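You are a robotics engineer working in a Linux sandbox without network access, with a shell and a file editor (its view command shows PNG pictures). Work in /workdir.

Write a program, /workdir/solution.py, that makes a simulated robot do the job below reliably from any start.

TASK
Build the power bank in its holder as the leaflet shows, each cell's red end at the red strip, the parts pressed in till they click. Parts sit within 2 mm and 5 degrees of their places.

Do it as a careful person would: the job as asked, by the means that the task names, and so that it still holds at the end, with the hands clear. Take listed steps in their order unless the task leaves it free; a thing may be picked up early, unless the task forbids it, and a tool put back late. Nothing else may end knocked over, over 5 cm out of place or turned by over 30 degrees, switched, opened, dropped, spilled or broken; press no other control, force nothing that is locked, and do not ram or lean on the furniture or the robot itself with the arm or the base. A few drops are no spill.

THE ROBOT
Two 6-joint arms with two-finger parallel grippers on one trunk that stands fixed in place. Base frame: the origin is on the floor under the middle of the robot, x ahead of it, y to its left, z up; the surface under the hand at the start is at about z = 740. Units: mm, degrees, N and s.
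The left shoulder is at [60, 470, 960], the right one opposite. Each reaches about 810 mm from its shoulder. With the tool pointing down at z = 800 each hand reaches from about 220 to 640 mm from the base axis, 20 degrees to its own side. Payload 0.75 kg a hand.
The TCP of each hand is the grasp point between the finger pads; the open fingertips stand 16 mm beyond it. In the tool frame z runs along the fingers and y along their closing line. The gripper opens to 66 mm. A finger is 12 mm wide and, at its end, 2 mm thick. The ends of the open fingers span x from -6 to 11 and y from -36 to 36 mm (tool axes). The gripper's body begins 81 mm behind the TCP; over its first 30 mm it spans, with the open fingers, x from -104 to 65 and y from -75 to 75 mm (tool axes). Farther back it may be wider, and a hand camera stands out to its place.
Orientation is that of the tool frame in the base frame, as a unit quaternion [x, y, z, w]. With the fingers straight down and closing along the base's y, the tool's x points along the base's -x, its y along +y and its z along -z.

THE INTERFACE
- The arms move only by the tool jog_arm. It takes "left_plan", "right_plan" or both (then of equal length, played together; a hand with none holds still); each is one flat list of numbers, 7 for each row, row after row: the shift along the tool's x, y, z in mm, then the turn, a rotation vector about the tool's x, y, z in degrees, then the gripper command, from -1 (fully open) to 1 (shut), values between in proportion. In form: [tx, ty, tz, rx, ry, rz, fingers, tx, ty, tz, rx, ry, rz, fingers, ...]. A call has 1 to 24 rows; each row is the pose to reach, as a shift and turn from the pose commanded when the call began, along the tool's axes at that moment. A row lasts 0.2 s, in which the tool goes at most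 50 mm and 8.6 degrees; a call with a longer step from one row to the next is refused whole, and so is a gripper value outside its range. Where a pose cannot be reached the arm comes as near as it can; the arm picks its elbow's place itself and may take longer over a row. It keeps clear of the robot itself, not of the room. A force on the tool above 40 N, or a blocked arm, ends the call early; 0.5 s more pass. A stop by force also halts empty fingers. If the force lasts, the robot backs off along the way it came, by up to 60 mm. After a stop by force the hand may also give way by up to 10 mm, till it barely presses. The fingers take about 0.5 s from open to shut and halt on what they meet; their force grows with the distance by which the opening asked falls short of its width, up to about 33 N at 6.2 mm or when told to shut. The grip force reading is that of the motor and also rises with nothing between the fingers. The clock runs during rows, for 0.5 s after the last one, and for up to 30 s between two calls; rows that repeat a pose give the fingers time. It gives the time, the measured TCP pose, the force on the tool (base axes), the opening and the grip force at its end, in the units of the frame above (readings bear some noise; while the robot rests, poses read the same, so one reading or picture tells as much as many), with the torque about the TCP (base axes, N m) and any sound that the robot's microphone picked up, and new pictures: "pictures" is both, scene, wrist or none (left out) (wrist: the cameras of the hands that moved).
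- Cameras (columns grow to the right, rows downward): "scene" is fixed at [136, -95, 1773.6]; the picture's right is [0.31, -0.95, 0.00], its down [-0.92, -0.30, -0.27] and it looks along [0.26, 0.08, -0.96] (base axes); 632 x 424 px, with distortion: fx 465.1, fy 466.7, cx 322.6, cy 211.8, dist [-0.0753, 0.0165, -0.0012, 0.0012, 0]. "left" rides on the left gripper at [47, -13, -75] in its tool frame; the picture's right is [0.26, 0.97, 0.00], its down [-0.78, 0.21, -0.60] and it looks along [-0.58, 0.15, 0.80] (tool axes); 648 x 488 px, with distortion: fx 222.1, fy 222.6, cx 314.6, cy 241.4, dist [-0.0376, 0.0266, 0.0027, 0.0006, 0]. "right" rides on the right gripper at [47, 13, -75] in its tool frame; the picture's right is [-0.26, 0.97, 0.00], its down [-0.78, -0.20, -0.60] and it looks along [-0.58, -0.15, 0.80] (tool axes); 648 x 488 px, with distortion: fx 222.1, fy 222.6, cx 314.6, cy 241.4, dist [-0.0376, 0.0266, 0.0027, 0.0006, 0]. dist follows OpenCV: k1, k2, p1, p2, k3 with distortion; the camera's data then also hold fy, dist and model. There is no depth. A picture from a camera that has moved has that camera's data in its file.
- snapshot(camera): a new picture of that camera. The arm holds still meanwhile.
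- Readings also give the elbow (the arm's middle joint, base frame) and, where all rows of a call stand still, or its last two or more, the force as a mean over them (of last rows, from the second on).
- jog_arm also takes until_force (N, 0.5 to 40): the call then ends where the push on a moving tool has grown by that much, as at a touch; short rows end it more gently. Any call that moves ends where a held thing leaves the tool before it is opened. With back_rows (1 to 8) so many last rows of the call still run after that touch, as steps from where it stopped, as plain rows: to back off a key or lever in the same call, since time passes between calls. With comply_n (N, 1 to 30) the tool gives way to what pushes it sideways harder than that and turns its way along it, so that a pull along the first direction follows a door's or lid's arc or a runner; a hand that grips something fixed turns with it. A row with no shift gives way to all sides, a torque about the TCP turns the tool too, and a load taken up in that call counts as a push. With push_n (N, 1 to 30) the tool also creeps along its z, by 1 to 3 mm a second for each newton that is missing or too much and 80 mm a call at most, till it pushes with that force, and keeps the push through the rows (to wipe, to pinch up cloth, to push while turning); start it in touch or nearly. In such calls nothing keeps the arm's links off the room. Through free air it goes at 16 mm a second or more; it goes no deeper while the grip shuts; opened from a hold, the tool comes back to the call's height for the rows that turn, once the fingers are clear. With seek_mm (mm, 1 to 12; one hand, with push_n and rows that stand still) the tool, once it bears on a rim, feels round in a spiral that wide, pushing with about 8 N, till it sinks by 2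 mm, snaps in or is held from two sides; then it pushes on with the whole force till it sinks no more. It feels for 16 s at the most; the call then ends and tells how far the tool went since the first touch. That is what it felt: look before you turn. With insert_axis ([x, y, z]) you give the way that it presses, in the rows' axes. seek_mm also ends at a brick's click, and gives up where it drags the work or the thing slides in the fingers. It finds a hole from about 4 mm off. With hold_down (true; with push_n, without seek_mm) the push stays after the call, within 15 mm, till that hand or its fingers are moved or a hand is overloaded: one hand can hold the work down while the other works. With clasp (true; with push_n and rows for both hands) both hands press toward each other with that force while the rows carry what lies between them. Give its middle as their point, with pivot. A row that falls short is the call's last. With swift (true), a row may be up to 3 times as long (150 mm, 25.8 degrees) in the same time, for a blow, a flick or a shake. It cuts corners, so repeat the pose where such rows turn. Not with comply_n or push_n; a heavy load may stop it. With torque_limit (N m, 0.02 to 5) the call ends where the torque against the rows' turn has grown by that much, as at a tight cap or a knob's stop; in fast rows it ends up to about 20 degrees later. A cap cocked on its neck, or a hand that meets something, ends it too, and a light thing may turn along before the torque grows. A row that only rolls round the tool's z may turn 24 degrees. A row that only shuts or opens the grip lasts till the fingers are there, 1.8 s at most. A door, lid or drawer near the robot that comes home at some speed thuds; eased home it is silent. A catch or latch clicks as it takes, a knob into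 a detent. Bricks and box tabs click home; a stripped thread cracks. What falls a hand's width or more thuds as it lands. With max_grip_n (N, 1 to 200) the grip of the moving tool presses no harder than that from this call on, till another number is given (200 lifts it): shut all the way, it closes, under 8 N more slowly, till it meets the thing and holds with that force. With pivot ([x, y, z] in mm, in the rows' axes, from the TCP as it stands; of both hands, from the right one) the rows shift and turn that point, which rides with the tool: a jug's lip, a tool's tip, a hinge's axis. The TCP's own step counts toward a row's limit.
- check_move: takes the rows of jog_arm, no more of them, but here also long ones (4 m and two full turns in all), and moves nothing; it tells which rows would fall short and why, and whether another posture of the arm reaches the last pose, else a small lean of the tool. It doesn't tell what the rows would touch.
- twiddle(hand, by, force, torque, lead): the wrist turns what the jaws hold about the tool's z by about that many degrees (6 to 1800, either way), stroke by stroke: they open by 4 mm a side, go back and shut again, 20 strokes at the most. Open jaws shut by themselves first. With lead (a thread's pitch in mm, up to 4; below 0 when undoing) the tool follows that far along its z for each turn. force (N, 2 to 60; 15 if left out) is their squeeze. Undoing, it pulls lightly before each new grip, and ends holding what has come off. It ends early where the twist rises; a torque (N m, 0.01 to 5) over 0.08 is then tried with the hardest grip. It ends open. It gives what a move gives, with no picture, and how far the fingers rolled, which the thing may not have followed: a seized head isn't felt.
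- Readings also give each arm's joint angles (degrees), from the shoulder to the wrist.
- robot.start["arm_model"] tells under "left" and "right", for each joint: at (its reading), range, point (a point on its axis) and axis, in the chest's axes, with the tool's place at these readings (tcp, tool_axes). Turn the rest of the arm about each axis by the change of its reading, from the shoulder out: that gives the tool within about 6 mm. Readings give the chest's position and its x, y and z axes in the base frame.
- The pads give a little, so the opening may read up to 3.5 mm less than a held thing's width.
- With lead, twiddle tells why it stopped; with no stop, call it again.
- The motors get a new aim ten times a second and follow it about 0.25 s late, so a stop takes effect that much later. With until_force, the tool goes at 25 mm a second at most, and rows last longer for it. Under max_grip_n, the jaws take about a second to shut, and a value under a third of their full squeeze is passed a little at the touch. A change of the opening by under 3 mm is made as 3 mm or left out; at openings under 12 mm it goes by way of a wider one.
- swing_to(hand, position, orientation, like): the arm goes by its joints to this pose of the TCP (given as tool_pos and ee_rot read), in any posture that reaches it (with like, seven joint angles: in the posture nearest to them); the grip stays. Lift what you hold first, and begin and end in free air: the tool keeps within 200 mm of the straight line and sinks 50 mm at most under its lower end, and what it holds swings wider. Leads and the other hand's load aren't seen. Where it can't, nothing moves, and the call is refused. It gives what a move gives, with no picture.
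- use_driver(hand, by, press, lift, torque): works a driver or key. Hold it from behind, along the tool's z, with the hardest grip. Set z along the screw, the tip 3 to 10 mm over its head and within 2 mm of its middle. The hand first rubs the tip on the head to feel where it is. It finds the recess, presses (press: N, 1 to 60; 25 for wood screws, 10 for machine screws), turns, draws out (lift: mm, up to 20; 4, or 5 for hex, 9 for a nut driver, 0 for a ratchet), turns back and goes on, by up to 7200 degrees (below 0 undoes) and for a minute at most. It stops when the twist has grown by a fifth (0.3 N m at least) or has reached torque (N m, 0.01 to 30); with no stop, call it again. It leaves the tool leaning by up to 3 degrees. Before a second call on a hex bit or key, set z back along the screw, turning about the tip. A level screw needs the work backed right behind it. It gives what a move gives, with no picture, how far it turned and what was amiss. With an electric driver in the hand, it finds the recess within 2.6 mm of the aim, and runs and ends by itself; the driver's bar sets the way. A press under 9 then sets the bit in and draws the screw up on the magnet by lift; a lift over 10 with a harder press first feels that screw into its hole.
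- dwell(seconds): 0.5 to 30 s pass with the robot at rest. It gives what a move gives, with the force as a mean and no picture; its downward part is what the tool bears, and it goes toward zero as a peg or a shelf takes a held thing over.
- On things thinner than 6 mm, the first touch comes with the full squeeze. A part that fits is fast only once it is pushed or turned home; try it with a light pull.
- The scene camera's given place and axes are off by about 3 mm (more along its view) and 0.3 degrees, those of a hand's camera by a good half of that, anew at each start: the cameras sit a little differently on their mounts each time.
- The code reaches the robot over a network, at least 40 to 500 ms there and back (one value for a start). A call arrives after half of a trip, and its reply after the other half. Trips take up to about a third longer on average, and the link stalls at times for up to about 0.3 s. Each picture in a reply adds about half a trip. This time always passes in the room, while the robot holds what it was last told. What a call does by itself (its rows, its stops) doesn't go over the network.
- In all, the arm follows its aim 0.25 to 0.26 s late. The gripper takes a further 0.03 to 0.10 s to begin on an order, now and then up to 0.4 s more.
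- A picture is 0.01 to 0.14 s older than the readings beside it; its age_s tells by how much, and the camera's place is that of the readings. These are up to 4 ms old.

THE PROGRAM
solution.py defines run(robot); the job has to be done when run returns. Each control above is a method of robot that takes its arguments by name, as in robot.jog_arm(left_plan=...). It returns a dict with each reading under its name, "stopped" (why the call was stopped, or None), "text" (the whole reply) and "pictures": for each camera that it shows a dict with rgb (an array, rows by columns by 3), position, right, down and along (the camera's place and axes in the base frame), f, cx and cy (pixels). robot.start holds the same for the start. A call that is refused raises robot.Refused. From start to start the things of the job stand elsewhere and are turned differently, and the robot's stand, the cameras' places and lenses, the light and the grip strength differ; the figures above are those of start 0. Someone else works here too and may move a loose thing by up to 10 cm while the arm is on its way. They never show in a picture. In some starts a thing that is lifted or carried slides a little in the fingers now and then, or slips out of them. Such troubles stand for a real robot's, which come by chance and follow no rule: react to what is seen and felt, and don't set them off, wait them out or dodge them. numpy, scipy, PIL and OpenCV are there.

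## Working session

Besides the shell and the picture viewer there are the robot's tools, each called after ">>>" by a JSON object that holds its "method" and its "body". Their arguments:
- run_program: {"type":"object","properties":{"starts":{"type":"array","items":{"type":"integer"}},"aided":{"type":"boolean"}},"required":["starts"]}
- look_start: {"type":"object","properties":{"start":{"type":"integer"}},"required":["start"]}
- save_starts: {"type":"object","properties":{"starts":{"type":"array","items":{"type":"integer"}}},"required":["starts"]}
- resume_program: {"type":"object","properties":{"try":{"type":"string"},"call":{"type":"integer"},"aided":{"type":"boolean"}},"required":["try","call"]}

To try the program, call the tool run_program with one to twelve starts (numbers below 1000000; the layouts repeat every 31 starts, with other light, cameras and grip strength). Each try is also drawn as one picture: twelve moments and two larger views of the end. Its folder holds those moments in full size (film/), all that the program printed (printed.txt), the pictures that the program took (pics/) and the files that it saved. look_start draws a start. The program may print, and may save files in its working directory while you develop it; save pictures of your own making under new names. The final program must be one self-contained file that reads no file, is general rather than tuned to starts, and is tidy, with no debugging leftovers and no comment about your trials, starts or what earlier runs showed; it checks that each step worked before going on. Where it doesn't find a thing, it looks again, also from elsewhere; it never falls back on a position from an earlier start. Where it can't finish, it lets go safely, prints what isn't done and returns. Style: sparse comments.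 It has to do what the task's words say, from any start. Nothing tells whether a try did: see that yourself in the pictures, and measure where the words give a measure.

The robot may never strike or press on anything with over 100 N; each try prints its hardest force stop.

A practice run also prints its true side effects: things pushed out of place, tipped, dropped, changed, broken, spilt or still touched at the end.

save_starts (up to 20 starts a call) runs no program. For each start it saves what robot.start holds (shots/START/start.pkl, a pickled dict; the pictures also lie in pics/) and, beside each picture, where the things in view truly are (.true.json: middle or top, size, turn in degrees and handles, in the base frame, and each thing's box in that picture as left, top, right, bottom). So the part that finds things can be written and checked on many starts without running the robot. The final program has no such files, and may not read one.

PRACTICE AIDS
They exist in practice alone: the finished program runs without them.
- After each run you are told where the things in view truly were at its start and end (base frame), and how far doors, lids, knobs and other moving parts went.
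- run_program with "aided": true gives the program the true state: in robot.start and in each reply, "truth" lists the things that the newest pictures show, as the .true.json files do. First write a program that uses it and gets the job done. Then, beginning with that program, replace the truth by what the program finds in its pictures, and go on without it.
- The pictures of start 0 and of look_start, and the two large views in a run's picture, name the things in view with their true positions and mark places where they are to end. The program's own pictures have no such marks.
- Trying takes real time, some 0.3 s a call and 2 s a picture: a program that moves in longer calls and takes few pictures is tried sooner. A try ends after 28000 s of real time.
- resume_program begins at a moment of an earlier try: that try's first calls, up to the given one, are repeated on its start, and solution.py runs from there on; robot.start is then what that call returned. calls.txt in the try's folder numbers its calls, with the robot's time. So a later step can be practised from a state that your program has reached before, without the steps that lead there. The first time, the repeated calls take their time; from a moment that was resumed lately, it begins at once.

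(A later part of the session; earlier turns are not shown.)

```bash
cd /workdir; cat src/e_parts.py src/f_bench.py
```

```text
# ---------------------------------------------------------------- the parts: their places and the ways to hold them

def grasps(close, width, tips, tilts, rise=5, cost=0.0, along=-Z):
    """Tool poses in a part's frame that pinch along an axis, tilted about it, with their widths and costs."""
    found = []
    for tip, tilt, flip in itertools.product(np.reshape(tips, (-1, 3)), tilts, SIDES):
        z = turn(close * tilt) @ along
        R = np.c_[np.cross(close * flip, z), close * flip, z]
        found.append((pose(tip + Z * rise * abs(np.sin(np.radians(tilt))) - R @ TIP, R), width, cost + abs(tip[0]) / 60))
    return found


def small_grasps(close, width, height):
    tilts = [0, 12, 24, 36, 42, 48, 54, 66, 78, 90, 102, 114, 126, 138, 156, 180]
    return [g for sign in SIDES for tilt in tilts[sign < 0:]
            for g in grasps(close, width, Z * height + turn(close * sign * tilt) @ Z * 1.2 * (tilt > 20), [sign * tilt], 0)]


def end_grasps(length, tilts):
    """Grips from end to end, good only for fetching a part that lies."""
    return [g for tilt in tilts for g in grasps(Z, length, Z * length / 2 - turn(Z * tilt) @ X, [tilt], 0, 1, X)]


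TILTS = np.arange(-48, 49, 8)
UPRIGHT, ON_FACE, ON_SIDE, UPSIDE_DOWN = (pose(rotation=turn(v)) for v in (0 * X, 90 * X, 90 * Y, 180 * X))
STRIP_GRIPS = -56, -44, -30, -15, 0, 15, 30, 44, 56
HALF_TURN = [UPRIGHT, flat(0, 0, 0, 180)]


class Kind:
    """A sort of thing: how it looks and may lie, the turns that leave it the same, and the ways to hold it."""

    def __init__(self, name, colour, lies=(UPRIGHT,), symmetries=(UPRIGHT,), grips=(), rests=(), drop=1, entry=1.7, count=1, turn=180):
        self.name, self.shape, self.entry, self.count, self.turn = name, SHAPES[name], entry, count, turn
        self.step = np.clip(np.sort(self.shape.high - self.shape.low)[1] / 4, 3, 14)
        self.marks, self.sketch = Marks(self.shape, colour, 140, 1.5 + self.step / 3), Marks(self.shape, colour, 30, 1.5 + self.step)
        self.lies, self.symmetries, self.rests, self.drop = np.array(lies), np.array(symmetries), rests, drop
        self.grips, self.widths, self.costs = (np.array([g[k] for g in grips]) for k in range(3))
        self.axis, self.thin = {'cell': X, 'button': Z}.get(name), bool(self.shape.high[1] < 2)
        self.nose, self.small, self.room = 8 * (name == 'cell'), bool(self.shape.radius < 20), 6.5 if name == 'charger' else 9

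    def likes(self, T, other):
        """The pose that looks the same as T and is turned least from another."""
        options = T @ self.symmetries
        if self.axis is not None:
            options = [S @ pose(rotation=turn(self.axis * twist_about(inv(S) @ other, self.axis))) for S in options]
        return min(options, key=lambda S: gap(S, other)[1])


def twist_about(T, axis):
    q = Rotation.from_matrix(T[:3, :3]).as_quat()
    return wrap(2 * np.degrees(np.arctan2(q[:3] @ axis, q[3])))


def plate(name, colour, thickness, places):
    return Kind(name, colour, (UPRIGHT, ON_FACE), HALF_TURN, grasps(Y, thickness, [(x, 0, 10.5) for x in places], TILTS), drop=3, entry=9, turn=90)


KINDS = {kind.name: kind for kind in (
    Kind('holder', AMBER, turn=30), Kind('long tray', PALE, turn=45), Kind('short tray', PALE, turn=60), Kind('lid', STEEL),
    Kind('cell', MINT, symmetries=[pose(rotation=turn(X * a)) for a in (0, -10, 10, -20, 20, -30, 30)],
         grips=grasps(Y, 18, [(x, 0, -3) for x in (-24, -12, 0, 12, 24)], TILTS, 4), rests=[UPRIGHT], drop=10, entry=16, count=6),
    Kind('charger', GREEN, grips=grasps(X, 34.1, (0, -7.5, 4.4), TILTS), rests=[UPRIGHT]),
    plate('red strip', RED, 2, STRIP_GRIPS), plate('white strip', WHITE, 2, STRIP_GRIPS),
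    plate('guard', BLUE, 3, (-23, -12, 0, 12, 23)),
    Kind('torch', YELLOW, (UPRIGHT, ON_SIDE, ON_FACE, UPSIDE_DOWN), HALF_TURN,
         small_grasps(X, 10, 7) + small_grasps(Y, 12, 7) + end_grasps(14, range(0, 180, 12)), (UPRIGHT, ON_SIDE, ON_FACE)),
    Kind('button', ORANGE, (UPRIGHT, ON_FACE),
         [flat(0, 0, 0, yaw) @ end for yaw in range(0, 360, 15) for end in (UPRIGHT, shifted(UPSIDE_DOWN, 17 * Z))],
         small_grasps(X, 9, 8.5) + end_grasps(17, [0]), (UPRIGHT, ON_FACE, UPSIDE_DOWN)),
    Kind('gauge', WHITE, (UPRIGHT, ON_FACE, ON_SIDE, UPSIDE_DOWN), HALF_TURN,
         small_grasps(X, 26, 8) + small_grasps(Y, 11, 8) + end_grasps(16, range(6, 180, 12)), (UPRIGHT, ON_FACE)))}
LEVELS = {SHAPES['long tray']: [6], SHAPES['short tray']: [6, 15], SHAPES['lid']: [13], SHAPES['shell']: [FLOOR, 26]}
RACKS = {'charger': ('short tray', flat(45, -47.5, 15, -4)), 'guard': ('short tray', flat(73.5, 35.7, 6, 90)),
         'red strip': ('long tray', flat(118, 0, 6, 90)), 'white strip': ('long tray', flat(72, 0, 6, 90))}
TRAYS = SHAPES['long tray'], SHAPES['short tray']
BOARD = flat(0, POCKET, FLOOR + 0.5, 0)
STEPS = [('charger', BOARD)] + [(name, BOARD @ flat(*SOCKETS[name][:2], 2.5, 0)) for name in ('torch', 'gauge', 'button')] + \
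        [('guard', flat(0, SLOT, FLOOR, 0)), ('red strip', flat(34.1, 20.7, FLOOR, 90)), ('white strip', flat(-34.1, 20.7, FLOOR, 90))] + \
        [('cell', flat(0, y, FLOOR + 9, 0)) for y in BAYS[::-1]] + [('lid', flat(0, 0, 25.9, 0))]


class Part(Body):
    def __init__(self, name, T):
        super().__init__(SHAPES[name], T)
        self.name, self.kind, self.symmetries = name, KINDS[name], KINDS[name].symmetries
        self.seated, self.score, self.failures = False, 0, 0

    @property
    def foot(self):
        return apply(self.T, self.shape.points)[:, 2].min()


def resting(shape, T, level):
    """The pose raised or lowered till the shape stands on a level."""
    return shifted(T, Z * (level - apply(T, shape.points)[:, 2].min()))


def levelled(part):
    """The pose of a small part set square on the face that it nearly lies on."""
    axis = max(part.T[:3, :3].T if part.kind.axis is None else [part.T[:3, :3] @ part.kind.axis], key=lambda v: abs(v[2]))
    square = Z * np.sign(axis[2]) if abs(axis[2]) > 0.55 else axis * (1, 1, 0)
    return turned(part.T, unit(np.cross(axis, square)) * angle_between(axis, square), part.middle)


# ---------------------------------------------------------------- finding things in pictures

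def borne(points, supports, level):
    """Which of the points have something right under them at a level, and room above."""
    def distances(z):
        p = np.c_[points, np.full(len(points), z)]
        return np.min([np.full(len(p), z - TABLE)] + [b.shape.distances(apply(inv(b.T), p)) for b in supports], 0)
    return (distances(level) < 3) & (distances(level + 3) > -2)


def levels_of(supports):
    return {TABLE} | {round(b.T[2, 3] + h) for b in supports for h in LEVELS.get(b.shape, [])}


def lowered(part, view, level):
    """The part's pose moved along the line of sight till it stands on a level."""
    ray = part.middle - view.T[:3, 3]
    return shifted(part.T, ray / ray[2] * (level - part.foot))


def candidates(kind, lies, views, supports, region, limit):
    """Rough poses at which a thing's colours agree with the views, the best first."""
    shape, marks, step, poses = kind.shape, kind.marks, kind.step, []
    yaws = np.linspace(-180, 180, int(np.clip(6 * shape.radius / step, 12, 60)), endpoint=False)
    turns = np.array([flat(0, 0, 0, yaw) for yaw in yaws if abs(yaw) <= kind.turn])
    pixels = [np.argwhere(v.likeness(marks.colours[0])[::2, ::2] > 0.5)[:, ::-1] * 2 for v in views]
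    levels = levels_of([] if shape in TRAYS else supports)
    for lie, level, stand in itertools.product(lies, levels, (0, 20) if kind.name == 'lid' else (0,)):
        T = resting(shape, lie, level + stand)
        middle = apply(T, shape.middle)
        seeds = np.vstack([np.zeros((0, 3))] + [v.on_level(p, middle[2]) for v, p in zip(views, pixels) if len(p)])
        seeds = np.rint(seeds[region(seeds), :2] / step).astype(int)
        votes = np.zeros((512, 512), np.float32)
        np.add.at(votes, tuple(seeds.T + 200), 1)
        votes = cv2.blur(votes, (9, 9) if kind.name == 'holder' else (3, 3))
        seeds = np.argwhere(votes > 0.15)
        seeds = (seeds[np.argsort(-votes[tuple(seeds.T)])] - 200) * step
        seeds = seeds[borne(seeds, supports, level)][:1500]
        found = np.tile(turns @ shifted(T, -middle * (1, 1, 0)), (len(seeds), 1, 1, 1))
        found[..., :2, 3] += seeds[:, None]
        poses.append(found.reshape(-1, 4, 4))
    poses, rng = np.concatenate(poses), np.random.default_rng(0)
    for body, u in itertools.product(supports, (-0.7, 0, 0.7)):
        spine = apply(inv(body.T), apply(poses, shape.middle + X * u * shape.high[0]))
        near = np.flatnonzero(((spine > body.shape.low - 5) & (spine < body.shape.high + 5)).all(1))
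        poses = np.delete(poses, near[body.shape.distances(spine[near]) < min(shape.high - shape.middle) - 5], 0)
    for pattern in (kind.sketch, marks):
        poses = poses[np.argsort(-pattern.agreement(poses, views)[0])[:1500]]
    poses = distinct(kind, poses, 3 * limit + 6)
    for size in (0.7, 0.5, 0.35, 0.2) if len(poses) else ():
        steps = rng.normal(size=(50, 4)) * size * (step, step, 2.5, yaws[1] - yaws[0]) * (np.arange(50) > 0)[:, None]
        slides = rng.normal(size=50) * size * shape.high[0] / 7 * (np.arange(50) % 2)
        tried = np.array([[shifted(turned(T, Z * s[3], apply(T, shape.middle)), s[:3] + T[:3, 0] * (1, 1, 0) * slide)
                           for s, slide in zip(steps, slides)] for T in poses])
        score = marks.agreement(tried.reshape(-1, 4, 4), views)[0].reshape(len(poses), -1)
        poses = tried[np.arange(len(poses)), score.argmax(1)][np.argsort(-score.max(1))]
    return distinct(kind, poses, limit)


def distinct(kind, poses, limit):
    """The first of the poses that differ from one another."""
    kept = []
    while len(poses) and len(kept) < limit:
        kept.append(poses[0])
        near = norm(apply(poses, kind.shape.middle) - apply(poses[0], kind.shape.middle)) < max(6, kind.shape.radius / 3)
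        same = (poses[0] @ kind.symmetries)[:, None, :3, :3]
        alike = (poses[:, :3, :3] * same).sum((2, 3)).max(0) > 1 + 2 * np.cos(np.radians(30))
        poses = poses[~(near & alike)]
    return np.array(kept)


def refine(part, views, others, size=3.0, reaches=(10, 5, 3), gripping=False):
    """Fits a lying thing in several views, as the last of them sees it, and gives it a score."""
    lean = size / 2 if gripping else 2 * size if part.shape.radius < 70 else size / 4
    if part.kind.small:  # its lean cannot be told well enough from pictures
        part.T, lean = levelled(part), 0
    shifts, axes = size, np.diag([lean, lean, min(3 * size, 60 * size / part.shape.radius)])
    if gripping and part.kind.thin:  # edge-on, little but its heading and its place across can be told
        shifts, axes = part.T[:3, :3].T * [[size / 8], [size], [size / 8]], part.T[None, :3, 2] * size / 2
    if part.kind.axis is not None:
        along = part.T[:3, :3] @ part.kind.axis
        axes = (axes - np.outer(axes @ along, along)).round(6)
    for body in others:
        body.fitted = False
    part.fitted = True
    seeing = [v for v in views if part.kind.marks.agreement(part.T[None], [v])[1][0] > 0.15]
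    starts = [v.T for v in seeing]
    Fit([(v, [part] + others) for v in seeing],
        [freedom([part], part.middle, shifts, axes)] + [freedom([v], v.T[:3, 3], 0.002 * norm(v.T[:3, 3] - part.middle), 0.1) for v in seeing], reaches, 250)
    weights = (0.3, 0.8) if part.name == 'white strip' else (1, 0.5)  # in shade it has the colour of its tray
    part.score = np.dot(weights, (part.kind.marks.agreement(part.T[None], views)[0][0], share(part)))
    if seeing:
        part.T = starts[-1] @ inv(seeing[-1].T) @ part.T
    for view, T in zip(seeing, starts):
        view.T = T
    if part.kind.thin and part.T[2, 2] > 0.95:  # a slight lean is hard to see, and the fingers take it out
        part.T = turned(part.T, -part.T[:3, 0] * np.degrees(np.arcsin(part.T[2, 1])), apply(part.T, 13 * Z))


def search(name, views, others, region, wanted=1, lies=None, hints=()):
    """The likeliest places of a kind of thing, fitted and scored, the best first."""
    kind = KINDS[name]
    for view in views if region or hints else ():
        view.cover(others)
    rough = candidates(kind, kind.lies if lies is None else lies, views, others, region, wanted + 2) if region else []
    found = [Part(name, T) for T in [*hints, *rough]]
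    for k, part in enumerate(found):
        refine(part, views, others)
        part.score += 0.2 * (k < len(hints))
    return sorted((p for p in found if p.score > 0.5 + 0.2 * kind.small and share(p) > (0.55 if name == 'white strip' else 0.25)), key=lambda p: -p.score)


# ---------------------------------------------------------------- the bench: what is where, and moving about

PARK = np.array([0, -10, 115, 0, 65, 0.0])
DOWN = np.diag([-1.0, 1, -1])
BEHIND = Shape([Solid([(x + 0.4 * z, y, z) for x in (215, 400) for y in (-600, 900) for z in (0, 300)], PALE, True)], 400)
STANCES = np.array([turn(Z * swing) @ turn(-Y * tilt) @ DOWN @ turn(Z * roll)
                    for swing in (0, -30, 30, -60, 60) for tilt in range(0, 55, 9) for roll in range(0, 360, 15)])
BESIDE = Shape([box(-300, 215, 530, 900, 0, 90, PALE, True)], 400)


def strain(q):
    """How awkward a posture is; endless where the joints do not allow it."""
    waist, shoulder, elbow, forearm, wrist, roll = np.moveaxis(q, -1, 0)
    reach = UPPER * np.sin(np.radians(shoulder + KINK)) + FORE * np.sin(np.radians(shoulder + elbow))
    from_trunk = np.hypot(60 + reach * np.cos(np.radians(waist)), 470 - reach * np.abs(np.sin(np.radians(waist))))
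    excesses = (58 - elbow) / 12, (42 - elbow) / 3, (28 - wrist) / 8, (shoulder - 62) / 4, (abs(roll) - 158) / 8, abs(forearm) / 70, (255 - from_trunk) / 10
    return np.where(((q > LOWEST) & (q < HIGHEST)).all(-1) & (from_trunk > 200), (np.maximum(excesses, 0) ** 2).sum(0), np.inf)


def pointed(arm, tip, tilt, roll=0.0, swing=0.0):
    """The tool with its tips at a point, leaning away from the shoulder."""
    R = turn(Z * (heading(np.asarray(tip) - arm.shoulder) + swing)) @ turn(-Y * tilt) @ DOWN @ turn(Z * (roll + swing))
    return pose(tip - R @ TIP, R)


def lowest(bodies):
    return min(apply(b.T, b.shape.points)[:, 2].min() for b in bodies)


class Bench:
    def __init__(self, robot):
        self.robot, self.arms = robot, [Arm(robot, 'left'), Arm(robot, 'right')]
        self.holder, self.shell = (Body(SHAPES[name], flat(520, 0, TABLE, 0)) for name in ('holder', 'shell'))
        self.parts, self.stands, self.sightings, self.witness = [], [], [], None

    def other(self, arm):
        return self.arms[arm is self.arms[0]]

    def named(self, name):
        return next((p for p in self.parts if p.name == name), None)

    def things(self, but=None):
        return [self.holder, self.shell] + [p for p in self.parts if p is not but and all(p is not arm.held for arm in self.arms)]

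    def landmarks(self, part=None):
< truncated lines 265-280 >
..._at(posture))
            return min(clearance(bodies, around, 20), lowest(bodies) - TABLE - 14)
        ends = room(arm.q) - 2, room(q) - 2
        far, angle = gap(arm.tool, arm.tool_at(q))
        u = np.linspace(0, 1, int(max(far / 30, angle / 6, np.abs(q - arm.q).max() / 6)) + 4)[1:]
        u = (u + u * u * (3 - 2 * u)) / 2
        need = np.minimum(18, np.minimum(ends[0] + 2 * far * u, ends[1] + 2 * far * (1 - u)))
        best = None
        for lift, fold in ((0, 0), (3, 0), (6, 0), (10, 4), (15, 10), (22, 20), (32, 30)):
            path = arm.q + np.outer(u, q - arm.q) + np.outer(np.sin(np.pi * u).clip(0) ** 0.7, (0, -lift - fold / 2, fold, 0, 0, 0))
            worst = min(room(p) - n for p, n in zip(path, need))
            if best is None or worst > best[0]:
                best = worst, path
            if worst >= 0:
                break
        return best[1]

    def travel(self, arm, goal, pictures='none'):
        q = arm.joints_for(goal) if np.ndim(goal) == 2 else goal
        if not np.isfinite(strain(q)):
            raise Setback('a pose is out of reach')
        if norm(arm.tool_at(q)[:3, 3] - arm.tool[:3, 3]) > 90:
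            arm.local = np.eye(4)
        return move({arm: self.way(arm, q)}, pictures, wait=2)

    def park(self, arm):
        self.witness = None
        q = np.r_[PARK[:5], np.clip(arm.q[5], -150, 150)]
        if np.abs(q - arm.q).max() > 5:
            self.travel(arm, q)

    def viewpoint(self, arm, target, distance, direction, busy=()):
        """The cost and the posture at which the camera sees a point clear of the fingers, looking about along a direction."""
        R = np.tile(turn(Z * heading(target - arm.shoulder)) @ STANCES, (3, 1, 1))
        rays, farther = R @ arm.mount[:3, :3] @ unit(np.array([0, -0.4, 1])), np.repeat([0, 20, 45], len(STANCES))
        T = np.tile(np.eye(4), (len(R), 1, 1))
        T[:, :3, :3], T[:, :3, 3] = R, target - rays * (distance + farther)[:, None] - R @ arm.mount[:3, 3]
        q, around = arm.joints_for(T), self.obstacles()
        cost = strain(q) + (norm(rays - unit(direction)) / 0.25) ** 2 + np.abs(q - arm.q).max(1) / 100 + farther / 20
        outline = np.vstack([apply(b.T, b.shape.points) for b in hand(np.eye(4), arm.grip)])
        cost[(T[:, 2, :3] @ outline.T).min(1) + T[:, 2, 3] < TABLE + 22] = np.inf
        for k in np.argsort(cost)[:200]:
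            bodies = hand(T[k], arm.grip)
            if np.isfinite(cost[k]) and clearance(bodies, around, 11) > 10 and clearance(bodies, busy, 26) > 25:
                return cost[k], q[k]
        return np.inf, None

    def view(self, arm):
        other = self.other(arm)
        if arm.side not in arm.reply.get('pictures', {}) or arm.reply['t'] < other.reply['t']:
            reply = self.robot.snapshot(camera=arm.side)
            arm.reply = dict(arm.reply, t=max(arm.reply['t'], other.reply['t']), pictures=reply['pictures'])
            for listener in self.arms:
                listener.listen(reply)
        hands = hand(arm.tool, arm.opening)[:2] + hand(other.tool, other.opening)
        view = View(arm.reply['pictures'][arm.side], arm.camera_at(arm.q), arm.gain, hands)
        arm.gain, view.arm, view.q = view.gain, arm, arm.q
        return view

    def look(self, target, distance, direction=-Z, arms=None):
        """A view of a point, taken by the arm that does it best."""
        arms = arms or [arm for arm in self.arms if not arm.held]
        options = [(*self.viewpoint(arm, np.array(target, float), distance, direction), arm) for arm in arms]
        _, q, arm = min(options, key=lambda option: option[0] + 2 * (option[2].q[1] < 0))
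        if q is None:
            raise Setback('no posture gives a view')
        self.park(self.other(arm))
        self.travel(arm, q, 'wrist')
        return self.view(arm)

    def scene(self, fitted):
        """All things, with only the given ones fitted."""
        for arm in self.arms:
            if arm.held:
                arm.held.T = arm.tool @ arm.hold
        bodies = [self.holder, self.shell] + self.parts
        for body in bodies:
            body.fitted = body in fitted
        return bodies

    # ------------------------------------------------------------ calibration

    def find_mount(self, arm):
        """Finds the camera's place on the hand from the outlines of the fingers."""
        views = []
        for arm.grip in (24, 45, OPEN):
            send({arm: [arm.aim] * 3}, 'wrist')
            views.append(View(arm.reply['pictures'][arm.side], arm.mount, fingers=hand(np.eye(4), arm.opening, True)[:2]))
        Fit([(view, []) for view in views], [freedom(views, arm.mount[:3, 3], 2, 0.2)], (12, 5, 3))
        arm.mount = views[0].T

    def find_holder(self):
        for arm, y in itertools.product(self.arms, (0, 120, -120)):
            view = self.look((490, y, TABLE), 290, arms=[arm])
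            view.cover([])
            kind = KINDS['holder']
            places = candidates(kind, kind.lies, [view], [], lambda p: norm(p[:, :2] - (500, 0)) < 300, 3)
            if self.sight(arm, [flat(*T[:2, 3], TABLE, heading(T[:3, 0])) for T in places]):
                self.holder.T = view.T @ self.sightings[0][2]
                self.holder.T = flat(*self.holder.T[:2, 3], TABLE, heading(self.holder.T[:3, 0]))
                return self.calibrate()
        raise GiveUp('the holder was not found')

    def sight(self, arm, guesses=None):
        """Fits the holder in the arm's picture, to learn from it where the arm truly is."""
        view, place, fits = self.view(arm), self.holder.T, []
        starts = {mover: mover.T for mover in [view] + view.fingers}
        size, reaches = ((2.5, 0.8), (12, 5, 3)) if guesses is None else ((10, 3), (30, 12, 6, 3))
        for T in [place] if guesses is None else [G @ pose(Y * bays * 22) for G in guesses for bays in range(-2, 3)]:
            self.holder.T = self.shell.T = T
            fit = Fit([(view, self.scene([self.holder, self.shell]))],
                      [freedom(list(starts), arm.tip, *size), freedom([self.shell], self.shell.middle, (0.4, 0.4, 0), (0, 0, 0.2))], reaches)
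            if share(self.holder) > 0.5 and self.holder.support + self.shell.support > 300:
                fits.append((share(self.holder) + share(self.shell), self.sighting(fit, view)))
            for mover, start in starts.items():
                mover.T = start
        self.holder.T = self.shell.T = place
        if fits:
            self.sightings.append(max(fits, key=lambda fit: fit[0])[1])
        return bool(fits)

    def sighting(self, fit, view):
        doubt = fit.doubt(view, self.holder.middle) + np.diag([0.3] * 3 + [0.15] * 3) ** 2
        return view.arm, view.q, inv(view.T) @ self.holder.T, np.linalg.inv(np.linalg.cholesky(doubt))

    def sight_afar(self, views):
        """Carries the calibration farther out by way of the trays and the lid."""
        for name in ('long tray', 'short tray', 'lid'):
            self.seek(name, views)
        for part in self.parts:
            part.T = flat(*part.T[:2, 3], TABLE if part.shape in TRAYS else part.T[2, 3], heading(part.T[:3, 0]))
        bodies = self.scene(self.things())
        freedoms = [freedom([view] + view.fingers, view.T[:3, 3], 4, 1) for view in views]
        for view, free in zip(views, freedoms):
            Fit([(view, bodies)], [free], (14, 6))
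        freedoms += [freedom([p], p.middle, (5, 5, 3 * (p.shape not in TRAYS)), (0, 0, 2)) for p in self.parts]
        fit, before = Fit([(view, bodies) for view in views], freedoms, (7, 5, 3), 400), self.holder.T
        self.sightings += [self.sighting(fit, view) for view in views]
        self.calibrate()
        for mover in self.parts + views + [finger for view in views for finger in view.fingers]:
            mover.T = self.holder.T @ inv(before) @ mover.T

    def calibrate(self):
        """Adjusts the arms' errors and the holder's place to all sightings of the holder."""
        count, start = len(ERROR_SIZES), self.holder.T
        groups = [[np.array(column) for column in zip(*(s[1:] for s in self.sightings if s[0] is arm))] for arm in self.arms]

        def holder_at(x):
            return start @ flat(30 * x[-3], 30 * x[-2], 0, 5 * x[-1])

        def misses(x):
            found = [x]
            for k, (arm, group) in enumerate(zip(self.arms, groups)):
                if group:
                    q, relative, weight = group
                    E = arm.camera_at(q, x[k * count:(k + 1) * count] * ERROR_SIZES) @ relative @ inv(holder_at(x))
                    miss = np.c_[apply(E, self.holder.middle) - self.holder.middle, turn_of(E)]
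                    found.append((weight @ miss[..., None]).ravel())
            return np.concatenate(found)
        x = np.r_[np.concatenate([arm.error / ERROR_SIZES for arm in self.arms]), 0, 0, 0]
        for _ in range(3):
            r = misses(x)
            J = np.array([(misses(x + 1e-3 * d) - r) / 1e-3 for d in np.eye(len(x))]).T
            w = np.where(np.arange(len(r)) < len(x), 1, (1 + (r / 4) ** 2) ** -0.25)
            x = x - np.linalg.lstsq(J * w[:, None], r * w, rcond=None)[0]
        for k, arm in enumerate(self.arms):
            arm.error = x[k * count:(k + 1) * count] * ERROR_SIZES
        self.holder.T = self.shell.T = holder_at(x)

    def tour(self, arm):
        """Looks at the holder in several postures."""
        self.park(self.other(arm))
        stops = (-150, 0, 130), (-90, 30, 90), (-30, -30, 110), (30, 25, 90), (90, -30, 80), (150, 10, 100)
        for roll, swing, height in stops[::1 if arm.q[5] < 0 else -1]:
            tip = self.holder.middle + Z * (height - 15) - unit(self.holder.middle - arm.shoulder) * (1, 1, 0) * (20 + 60 * (abs(roll) < 60))
            options = np.array([arm.joints_for(pointed(arm, tip, tilt, roll, swing * s)) for tilt in range(10, 55, 5) for s in (1, 0.5, 0)])
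            cost = strain(options) + np.arange(len(options)) * 0.1 + np.arange(len(options)) % 3
            if np.isfinite(cost.min()):
                self.travel(arm, options[cost.argmin()], 'wrist')
                if self.sight(arm, [self.holder.T] if sum(s[0] is arm for s in self.sightings) < 3 else None):
                    self.calibrate()

    # ------------------------------------------------------------ keeping track of the loose things

    def region(self, name):
        """Where on the table a kind of thing is looked for; the neighbour's kit and the leaflet lie beyond."""
        x, y = self.holder.T[:2, 3]
        return lambda p: (p[:, 0] > 240) & (p[:, 0] < x + 210) & (p[:, 1] > y - 470) & (p[:, 1] < y + (540 if name == 'cell' else 345))

    def take_stock(self, views):
        """Checks the known things against the views and looks in them for the missing ones."""
        for part in [p for p in self.things()[2:] if not p.seated]:
            others, T = self.things(part), part.T
            for view in views:
                view.cover(others)
            if part.kind.marks.agreement(T[None], views)[1][0] > 0.5:
                refine(part, views, others, 2)
                if part.score < 0.35:
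                    self.parts.remove(part)
        for name in list(KINDS)[1:]:
            self.seek(name, views)

    def seek(self, name, views):
        kind, (tray, rack) = KINDS[name], RACKS.get(name, (None, None))
        while wanted := kind.count - sum(p.name == name for p in self.parts):
            found = search(name, views, self.things(), None, hints=[p.T @ rack for p in self.parts if p.name == tray])
            count = len(self.parts)
            for part in found or search(name, views, self.things(), self.region(name), wanted, kind.lies[:2]):
                others = [b for b in self.things() if b.shape not in TRAYS]
                if len(self.parts) < count + wanted and min(clearance([part], others, 1) + 5, *(b.distance(part.middle[None], 1) for b in others)) > 0:
                    self.parts.append(part)
            if len(self.parts) == count:
                return

    def examine(self, part):
        """Looks closely at a part, from several sides where its top has to be told; false if it is not there."""
        kind, others, middle = part.kind, self.things(part), part.middle
        facing = part.T[:3, 1] * np.sign(part.T[0, 1]) * kind.thin
        view = self.look(middle, 105 + part.shape.radius / 2, facing - Z)
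        found = search(part.name, [view], others, lambda p: norm((p - middle)[:, :2]) < 25 + part.shape.radius / 2, hints=[part.T])
        if found and 'strip' in part.name:  # its contacts look alike
            found = search(part.name, [view], others, None, hints=[found[0].T @ pose(X * shift) for shift in (0, -22, 22, -44, 44)])
        if not found:
            return False
        part.T = found[0].T
        if kind.small:
            level = min((z for z in levels_of(others) if borne(part.middle[None, :2], others, z)[0]), key=lambda z: abs(z - part.foot), default=part.foot)
            part.T = lowered(part, view, level)
            if part.name != 'button':
                self.find_top(part, view, level)
        return True

    def find_top(self, part, view, level):
        """Tells by looks from several sides which way round a block lies."""
        kind, others, yaw = part.kind, self.things(part), heading(max(part.T[:2, :3].T, key=norm))
        ways = [Part(part.name, flat(0, 0, 0, yaw + quarter) @ lie) for lie in kind.lies for quarter in range(0, 360, 90)]
        ways = [w for k, w in enumerate(ways) if all(gap(kind.likes(v.T, w.T), w.T)[1] > 5 for v in ways[:k])]
        totals, faced = np.zeros(len(ways)), []
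        while True:
            for way in ways:
                way.T = shifted(way.T, part.middle - way.middle)
                way.T = lowered(way, view, level)
                refine(way, [view], others, 1.5, (8, 4, 3))
            totals += [way.score - 0.1 * (way.T[2, 2] < -0.5) for way in ways]
            order = np.argsort(-totals)
            part.T = ways[order[0]].T
            if len(faced) > 3 or faced and totals[order[0]] - totals[order[1]] > 0.25:
                return
            sides = [ways[k].T[:3, 2] * (1, 1, 0) for k in order] + [X, Y, -X, -Y]
            faced.append(next(unit(s) for s in sides if norm(s) > 0.5 and all(unit(s) @ f < 0.7 for f in faced)))
            view = self.look(part.middle, 105, -faced[-1] - Z)
            view.cover(others)
            refine(part, [view], others, 3, (16, 6, 3))

    def look_round(self, point):
        self.take_stock([self.look(point, 190, np.r_[slant, -1]) for slant in ((0.5, 0.3), (0, -0.3))])

    def survey(self, slant=(0, 0)):
        views = []
        for arm, (x, y) in itertools.product(self.arms, ((110, 40), (90, 230), (-120, 260), (-140, 40))):
            with contextlib.suppress(Setback):
                views.append(self.look(self.holder.T[:3, 3] + (x, y * arm.sign, 0), 230, np.r_[slant, -1], None if arm.held else [arm]))
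        return views
```

```bash
cd /workdir; sed -n 44,68p src/f_bench.py; cat src/g_plan.py src/d_arm.py
```

```text
    def things(self, but=None):
        return [self.holder, self.shell] + [p for p in self.parts if p is not but and all(p is not arm.held for arm in self.arms)]

    def landmarks(self, part=None):
        """The things to steer by at the holder, first the one that takes a part."""
        marks = [self.shell, self.holder] + [p for p in self.parts if p.seated]
        return sorted(marks, key=lambda b: not (part and part.name in SOCKETS and b.shape is SHAPES['charger']))

    def obstacles(self, but=None):
        return self.things(but) + self.stands + [Body(BEHIND, self.holder.T), Body(BESIDE, self.holder.T)]

    def loaded(self, arm, T):
        return hand(T, max(arm.opening, arm.grip)) + ([Body(arm.held.shape, T @ arm.hold)] if arm.held else [])

    def way(self, arm, q):
        """A joint path to q that arches over what is in between."""
        around = self.obstacles() + self.loaded(self.other(arm), self.other(arm).tool)

        def room(posture):
            bodies = self.loaded(arm, arm.tool_at(posture))
            return min(clearance(bodies, around, 20), lowest(bodies) - TABLE - 14)
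        ends = room(arm.q) - 2, room(q) - 2
        far, angle = gap(arm.tool, arm.tool_at(q))
        u = np.linspace(0, 1, int(max(far / 30, angle / 6, np.abs(q - arm.q).max() / 6)) + 4)[1:]
        u = (u + u * u * (3 - 2 * u)) / 2


# ---------------------------------------------------------------- planning how a part gets to its place

LEG = 6.0
LEANS = np.array([0, -5, 5, -10, 10, -16, 16])


class Step:
    """One arm with one grip, and the pose of the part at which it is taken or left."""

    def __init__(self, what, arm, grip, width, T, lean=0, taker=None):
        self.what, self.arm, self.grip, self.width, self.T, self.lean, self.taker = what, arm, grip, width, T, lean, taker


def nosed(T, angle):
    """A pose with its far end tipped down."""
    return turned(T, Y * angle, T[:3, 3])


def leaned(tools, angle):
    """Tool poses tipped sideways about their tips."""
    tips = apply(tools, TIP)
    R = Rotation.from_rotvec(unit(np.cross(Z, tools[..., :3, 1])).reshape(-1, 3) * angle, degrees=True).as_matrix()
    T = tools.copy()
    T[..., :3, :3] = R.reshape(tools.shape[:-2] + (3, 3)) @ tools[..., :3, :3]
    T[..., :3, 3] = tips - T[..., :3, :3] @ TIP
    return T


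class Planner:
    """Finds the cheapest chain of grips, with rests on the lid and handovers in the air, from a part to its place."""

    def __init__(self, bench, part, seat):
        self.bench, self.part, kind = bench, part, part.kind
        self.grips, self.widths, own = kind.grips, kind.widths, kind.costs
        self.bearer = next((arm for arm in bench.arms if arm.held is part), None)
        if self.bearer:
            self.grips, self.widths, own = np.r_[self.grips, [inv(self.bearer.hold)]], np.r_[self.widths, self.bearer.width], np.r_[own, -3]
        lid = bench.named('lid')
        yaws = range(0, 360, 20)
        rests = [resting(part.shape, lid.T @ flat(0, y, 0, yaw) @ rest, lid.T[2, 3] + 13) for y in (-30, 15, 55) for rest in kind.rests
                 for yaw in (yaws[:1] if part.name == 'button' and abs(rest[2, 2]) > 0.5 else yaws)
                 if part.name != 'cell' or abs(np.sin(np.radians(yaw))) < 0.7]
        self.poses = np.array([part.T, nosed(seat, kind.nose / 2)] + rests)[:, None] @ part.symmetries
        floors = np.array([part.foot, TABLE] + [lid.T[2, 3] + 13] * len(rests))
        self.cost = np.stack([self.effort(arm, self.poses[:, :, None] @ self.grips, floors[:, None, None]) for arm in bench.arms], 2)
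        firsts = np.array([np.stack([self.effort(arm, leaned(self.poses[0, :, None] @ self.grips, lean), part.foot) for arm in bench.arms], 1) +
                           abs(lean) / 2.5 for lean in LEANS])
        self.cost[0], self.leans = firsts.min(0), LEANS[firsts.argmin(0)]
        self.cost[1] = 2 * self.cost[1] + np.abs(apply(self.grips, TIP)[:, 0]) / 8 + 12 * (np.abs(apply(self.grips, TIP)[:, 0]) > 18) * (part.name == 'cell')
        self.cost += own
        self.checked, self.hop = set(), np.full((2, len(own), len(own)), np.inf)
        if kind.shape.radius > 30:
            self.airs = np.array([flat(x, y, 850, yaw) for x in (370, 430) for y in (-70, 0, 70) for yaw in range(0, 360, 30)])
            self.air = np.array([self.effort(arm, self.airs[:, None] @ self.grips, TABLE) for arm in bench.arms])
            normals = np.array([turn(Y * a) @ X for a in range(-40, 41, 8)])
            spans = np.array([np.vstack([apply(b.T, b.shape.points) for b in hand(g, 20)]) for g in self.grips]) @ normals.T
            apart = (spans.min(1)[:, None] - spans.max(1)).max(2)
            hop = (self.air[0][:, :, None] + self.air[1][:, None]).min(0) + np.where(np.maximum(apart, apart.T) > 10, LEG, np.inf)
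            self.hop = np.array([hop, hop.T])

    def effort(self, arm, tools, floor):
        """The cost of each pose of the tool, as far as that can be told without looking at the things around it."""
        up = tools[..., 2, :]
        tips = np.min([up[..., :3] @ (x, 0, 16) for x in (-2.2, 7.7)], 0) + up[..., 3] - np.abs(up[..., 1]) * (self.widths / 2 + 6)
        palm = (up[..., :3] @ PALM.points.T).min(-1) + up[..., 3]
        ok = (tips > floor + 0.7) & (palm > TABLE + 16) & (up[..., 2] < -0.5)
        T, cost = tools[ok], np.full(ok.shape, np.inf)
        tilt = np.degrees(np.arccos(-T[:, 2, 2].clip(-1, 1)))
        slant = np.degrees(np.arccos(T[:, 2, :3] @ unit(arm.mount[:3, 3] - TIP)))
        cost[ok] = np.maximum(strain(arm.joints_for(T)), strain(arm.joints_for(shifted(T, Z * 15)))) + \
            (tilt / 36) ** 2 + (slant / 55) ** 2 + (T[:, 2, 1] / 0.25) ** 2 + np.maximum(TABLE + 30 - palm[ok], 0) / 8
        return cost

    def fits(self, k, s, a, g):
        """Checks a grip against the things around a pose and adds the cost of a tight fit; false if that is news."""
        if (k, s, a, g) in self.checked:
            return True
        T, around = leaned(self.poses[k, s] @ self.grips[g], self.leans[s, a, g] * (k == 0)), self.bench.obstacles(self.part)
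        if k == 1:
            drop = drop_for(self.bench, self.part, T, self.widths[g], 3 * (g == len(self.part.kind.grips)))
            extra = np.inf if drop is None else drop / (4 if self.part.name == 'cell' else 1)
        else:
            bodies = [hand(shifted(T, Z * up), self.widths[g] + self.part.kind.room) for up in (0, 12)]
            room = min(min(clearance(b[:2], around), clearance(b[2:], around, 10) - 4) for b in bodies)
            extra = np.inf if room < 0.5 else (6 - room) ** 2 / 6
        self.checked.add((k, s, a, g))
        self.cost[k, s, a, g] += extra
        return extra < 0.3

    def plan(self):
        """The steps to the part's place, or None."""
        while True:
            cost = self.cost.min(1)
            holding = [cost[1]]
            for _ in range(3):
                lying = (cost[2:] + holding[-1]).min((1, 2), initial=np.inf)
                rested = (cost[2:] + lying[:, None, None] + LEG).min(0, initial=np.inf)
                holding.append(np.minimum.reduce([cost[1], rested, (self.hop + holding[-1][::-1, None]).min(2)]))
            steps, uses = [], []

            def use(what, k, a, g):
                s = self.cost[k, :, a, g].argmin()
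                uses.append((k, s, a, g))
                steps.append(Step(what, self.bench.arms[a], self.grips[g], self.widths[g], self.poses[k, s], self.leans[s, a, g] * (k == 0)))

            def take(k, then):
                a, g = np.unravel_index((cost[k] + then).argmin(), then.shape)
                use('pick', k, a, g)
                return a, g
            a, g = (self.bench.arms.index(self.bearer), len(self.grips) - 1) if self.bearer else take(0, holding[-1])
            if not np.isfinite(holding[-1][a, g] + (0 if self.bearer else cost[0, a, g])):
                return None
            for then in holding[-2::-1]:
                rested = cost[2:, a, g] + (cost[2:] + then).min((1, 2), initial=np.inf) + LEG
                passed = self.hop[a, g] + then[1 - a]
                if cost[1, a, g] <= min(rested.min(initial=np.inf), passed.min()):
                    break
                if rested.min(initial=np.inf) < passed.min():
                    use('rest', rested.argmin() + 2, a, g)
                    a, g = take(rested.argmin() + 2, then)
                else:
                    h = passed.argmin()
                    T = self.airs[(self.air[a, :, g] + self.air[1 - a, :, h]).argmin()]
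                    taker = Step('take', self.bench.arms[1 - a], self.grips[h], self.widths[h], T)
                    steps.append(Step('pass', self.bench.arms[a], self.grips[g], self.widths[g], T, taker=taker))
                    a, g = 1 - a, h
            use('seat', 1, a, g)
            if all([self.fits(*u) for u in uses]):
                return steps


def drop_for(bench, part, T, width, more=0):
    """How far above its place a part has to be let go for the fingers to have room."""
    around = bench.obstacles(part)
    for drop in np.arange(0, part.kind.drop + more + 0.1, 1.0):
        bodies = hand(shifted(T, Z * drop), width + 2)
        if clearance(bodies[:2], around, 2) > 0.3 and clearance(bodies[2:], around) > 4:
            return drop
    return None


# ---------------------------------------------------------------- the arms

UPPER, KINK, FORE, HAND = 305.85, 11.227, 300.0, 199.8
MOUNTS = {'left': pose((47.08, -12.48, -75.46), turn((-31.173, -23.963, 72.406))),
          'right': pose((46.97, 12.46, -76.13), turn((-25.712, -33.354, 100.766)))}
LOWEST, HIGHEST = np.array([-120, -60, 28, -110, 10, -168]), np.array([120, 69.3, 160, 110, 118, 168])
STIFFNESS = np.array([0.75, 4.6, 3.96, 1.36, 0.65, 0.18])  # N m for each degree
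PLAY = np.array([0.28, 0.78, 0.5, 0.18, 0.22, 0.35])  # degrees by which friction holds each joint back
ERROR_SIZES = np.r_[1, 1.5, 1.5, 3, 3, 3, 1e-3, 0.15, 0.3, 0.5, 0.7, 1e-3, 1, 1, 1.5, 0.3, 0.3, 0.3]
TIP = np.array([2.75, 0, 16])
OPEN = 66.0


class Setback(Exception):
    """A step did not work and has to be tried anew."""


class GiveUp(Exception):
    """The job cannot go on."""


def spin(axis, degrees):
    c, s = np.cos(np.radians(degrees)), np.sin(np.radians(degrees))
    i, j = (axis + 1) % 3, (axis + 2) % 3
    R = np.zeros(np.shape(degrees) + (3, 3))
    R[..., axis, axis], R[..., i, i], R[..., j, j], R[..., j, i], R[..., i, j] = 1, c, c, s, -s
    return R


def linkage(shoulder, q):
    """A point on each joint's axis, the axes and the tool's pose, for one or many rows of joint angles."""
    q = np.moveaxis(np.asarray(q, float), -1, 0)
    waist = spin(2, q[0])
    elbow = shoulder + UPPER * (waist @ spin(1, q[1] + KINK))[..., 2]
    fore = waist @ spin(1, q[1] + q[2]) @ spin(2, q[3])
    wrist = elbow + FORE * fore[..., 2]
    T = np.zeros(q.shape[1:] + (4, 4))
    T[..., :3, :3] = fore @ spin(1, q[4]) @ spin(2, q[5])
    T[..., :3, 3], T[..., 3, 3] = wrist + HAND * T[..., :3, 2], 1
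    points = np.stack(np.broadcast_arrays(shoulder, shoulder, elbow, wrist, wrist, wrist), -2)
    axes = np.stack([waist[..., 2], waist[..., 1], waist[..., 1], fore[..., 2], fore[..., 1], T[..., :3, 2]], -2)
    return points, axes, T


def angles(shoulder, T):
    """The joint angles for one or many poses of the tool; beyond its reach the arm is straight."""
    w = T[..., :3, 3] - HAND * T[..., :3, 2] - shoulder
    d = norm(w)
    waist, slope = np.degrees(np.arctan2(w[..., 1], w[..., 0])), np.degrees(np.arccos(w[..., 2] / d))
    upper = slope - np.degrees(np.arccos(np.clip((UPPER ** 2 + d * d - FORE ** 2) / (2 * UPPER * d), -1, 1)))
    fore = slope + np.degrees(np.arccos(np.clip((FORE ** 2 + d * d - UPPER ** 2) / (2 * FORE * d), -1, 1)))
    M = np.swapaxes(spin(2, waist) @ spin(1, fore), -1, -2) @ T[..., :3, :3]
    wrist = np.degrees([np.arctan2(M[..., 1, 2], M[..., 0, 2]), np.arccos(np.clip(M[..., 2, 2], -1, 1)),
                        np.arctan2(M[..., 2, 1], -M[..., 2, 0])])
    return np.stack([waist, upper - KINK, fore - upper + KINK, *wrist], -1)


def weight_torques(points, axes, T):
    elbow, wrist = points[..., 2, :], points[..., 3, :]
    masses = ((0.8, (points[..., 0, :] + elbow) / 2, 1), (0.75, (elbow + wrist) / 2, 2), (1.0, T[..., :3, :] @ (15, 0, -120, 1), 5))
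    return sum((np.cross(at[..., None, :] - points, -0.0098 * kg * Z) * axes).sum(-1) * (np.arange(6) <= last)
               for kg, at, last in masses)


class Arm:
    """One arm: where it truly is, and how far its aim must lead for its soft, sticky joints to follow."""

    def __init__(self, robot, side):
        self.robot, self.side = robot, side
        self.sign = 1 if side == 'left' else -1
        self.shoulder = np.array([60, 470 * self.sign, 960.0])
        self.mount, self.error = MOUNTS[side], np.zeros(len(ERROR_SIZES))
        self.local = np.eye(4)  # what a close look adds to the calibration, good till the arm travels on
        self.play = np.c_[np.zeros(6), PLAY]
        self.play_doubt = np.tile(np.diag([0.3, 0.12]) ** 2, (6, 1, 1))
        self.clicked, self.ways, self.push = False, np.zeros(6), np.zeros(3)
        self.read(robot.start)
        self.aim, self.grip, self.gain = self.q - self.sag(self.q), OPEN, np.ones(3)
        self.held = self.hold = self.width = None

    def read(self, reply):
        self.reply, self.opening = reply, reply[self.side + '_opening']
        self.listen(reply)
        q = np.delete(np.array(reply[self.side + '_joint angles'], float), 2) * (-self.sign, 1, 1, -self.sign, 1, -self.sign)
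        points, axes, T = linkage(self.shoulder, q)
        R = Rotation.from_quat(reply[self.side + '_ee_rot']).as_matrix()
        J = np.r_[np.radians(np.cross(axes, T[:3, 3] - points).T), 1.5 * axes.T, 1.5 * np.eye(6)]
        miss = np.r_[reply[self.side + '_tool_pos'] - T[:3, 3], 1.5 * turn_of(R @ T[:3, :3].T), np.zeros(6)]
        self.q = q + np.linalg.lstsq(J, miss, rcond=None)[0]

    def listen(self, reply):
        self.clicked |= any(sound in str(reply.get('heard')) for sound in ('snap', 'click'))

    def tool_at(self, q, error=None):
        e = self.error if error is None else error
        bent = q + e[:6] + e[6:12] * weight_torques(*linkage(self.shoulder, q))
        return self.local @ linkage(self.shoulder, bent)[2] @ pose(e[12:15])

    def camera_at(self, q, error=None):
        e = self.error if error is None else error
        return self.tool_at(q, e) @ turned(self.mount, e[15:], TIP)

    def joints_for(self, T):
        q = angles(self.shoulder, inv(self.local) @ T @ pose(-self.error[12:15])) - self.error[:6]
        return q - self.error[6:12] * weight_torques(*linkage(self.shoulder, q))

    @property
    def tool(self):
        return self.tool_at(self.q)

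    @property
    def tip(self):
        return apply(self.tool, TIP)

    def sag(self, q):
        weight = (0, 0.145, 0, 0, 0.5, 0) * weight_torques(*linkage(self.shoulder, q))
        return self.play[:, 0] + (0, -0.05, 0.5, 0, 0.05, 0) + weight - self.give(q, self.push)

    def give(self, q, force, at=TIP):
        """How far the joints' aims must lead for a point of the tool to push with a force."""
        points, axes, T = linkage(self.shoulder, q)
        return (np.cross(apply(T, at)[..., None, :] - points, np.asarray(force)[..., None, :] / 1000) * axes).sum(-1) / STIFFNESS

    def leads(self, path):
        """The aims that take the joints along a path, and the way each joint goes last."""
        path = np.vstack([self.q, path])
        ways = np.clip(np.diff(path, axis=0) / 0.02, -1, 1)
        ways = np.vstack([ways[0], ways])
        return path - self.sag(path) + ways * self.play[:, 1], ways[-1]

    def learn(self, before):
        """Takes in how far each joint fell short of its aim in a free move."""
        travel, ways = np.abs(self.q - before), self.ways
        drift = 0.03 + 0.008 * min(travel[:5].sum(), 25)
        miss = self.q - self.aim - self.sag(self.q) + ways * self.play[:, 1]
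        noise = 0.09 + np.array([0, 0.03, 0.07, 0, 0.04, 0]) / np.tan(np.radians(np.clip(self.q[2] - KINK, 10, 90))) ** 2
        for j in range(6):
            P = self.play_doubt[j] = self.play_doubt[j] + np.diag([drift, drift / 10]) ** 2
            h = np.array([1, -ways[j]])
            if abs(ways[j]) == 1 and travel[j] > 0.1:
                gain = P @ h / (h @ P @ h + noise[j] ** 2)
                self.play[j] += gain * np.clip(miss[j], -1, 1)
                self.play_doubt[j] = P - np.outer(gain, h @ P)
        self.play[:, 1] = np.clip(self.play[:, 1], 0.03, 1.3)

    def line(self, T, step=10, start=None):
        """Joint angles along the straight way of the tool to a pose, slower toward the end."""
        start = self.tool if start is None else start
        far, angle = gap(start, T)
        u = np.linspace(0, 1, int(max(far / step, angle / 5)) + 3)[1:]
        return self.joints_for(np.array([blend(start, T, v) for v in 1 - (1 - u) ** 1.5]))

    def steady(self):
        """Sets the aim outright to where the arm stands, since a stop may have changed it unnoticed."""
        aim = self.q - self.sag(self.q)
        T = linkage(self.shoulder, aim)[2]
        like = np.insert(aim * (-self.sign, 1, 1, -self.sign, 1, -self.sign), 2, 0)
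        with contextlib.suppress(self.robot.Refused):
            self.read(self.robot.swing_to(hand=self.side, position=T[:3, 3].tolist(), like=like.tolist(),
                                          orientation=Rotation.from_matrix(T[:3, :3]).as_quat().tolist()))
            self.aim = self.q if self.reply['stopped'] else aim


def hand(T, opening, fitted=False):
    """The two fingers and the gripper's body."""
    return [Body(shape, T @ pose(Y * side * np.clip(opening, 0, OPEN) / 2), fitted) for shape, side in zip(FINGERS, SIDES)] + \
           [Body(PALM, T, False)]


def send(aims, pictures='none'):
    """Plays rows of joint aims for one arm or both, cut up so that the robot accepts them."""
    arms = list(aims)
    robot = arms[0].robot
    rows = np.stack([np.vstack([arm.aim, aims[arm]]) for arm in arms], 1)
    rows[1:] += np.maximum(KINK + 15.5 - rows[1:, :, 2:3], 0) * (0, -0.5, 1, 0, -0.5, 0)  # a straighter elbow is refused
    poses = [linkage(arm.shoulder, rows[:, k])[2] for k, arm in enumerate(arms)]
    steps = np.max([[max(np.divide(gap(A, B), (44, 7.8))) for A, B in zip(P, P[1:])] for P in poses], 0)
    steps = np.maximum(steps, np.abs(np.diff(rows, axis=0)).max((1, 2)) / 12)
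    rows = np.vstack([np.linspace(a, b, int(n) + 2)[1:] for a, b, n in zip(rows, rows[1:], steps)])
    for start in range(0, len(rows), 24):
        now, plans = rows[start:start + 24], {}
        for k, arm in enumerate(arms):
            relative = inv(linkage(arm.shoulder, arm.aim)[2]) @ linkage(arm.shoulder, now[:, k])[2]
            fingers = np.full(len(now), 1 - 2 * np.clip(arm.grip / OPEN, 0, 1))
            plans[arm.side + '_plan'] = np.c_[relative[:, :3, 3], turn_of(relative), fingers].ravel().tolist()
        try:
            reply = robot.jog_arm(**plans, pictures=pictures if start + 24 >= len(rows) else 'none')
        except robot.Refused as refusal:
            raise Setback(refusal)
        cut = reply['stopped'] or next((key for key in reply if 'out of reach' in key), None)
        for k, arm in enumerate(arms):
            arm.read(reply)
            arm.aim = arm.q if cut else now[-1, k]
        if cut:
            raise Setback(cut)
    return reply


def move(paths, pictures='none', free=True, wait=1):
    """Takes arms along their joint paths."""
    before, aims = {arm: arm.q for arm in paths}, {}
    rows = max(len(np.reshape(path, (-1, 6))) for path in paths.values()) + 1 + wait
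    for arm, path in paths.items():
        lead, arm.ways = arm.leads(np.reshape(path, (-1, 6)))
        aims[arm] = np.vstack([lead] + [lead[-1]] * (rows - len(lead)))
    reply = send(aims, pictures)
    for arm in paths if free else []:
        if gap(arm.tool, arm.tool_at(np.reshape(paths[arm], (-1, 6))[-1]))[0] > 35:
            arm.steady()
            raise Setback('an arm is off its way')
        arm.learn(before[arm])
    return reply
```

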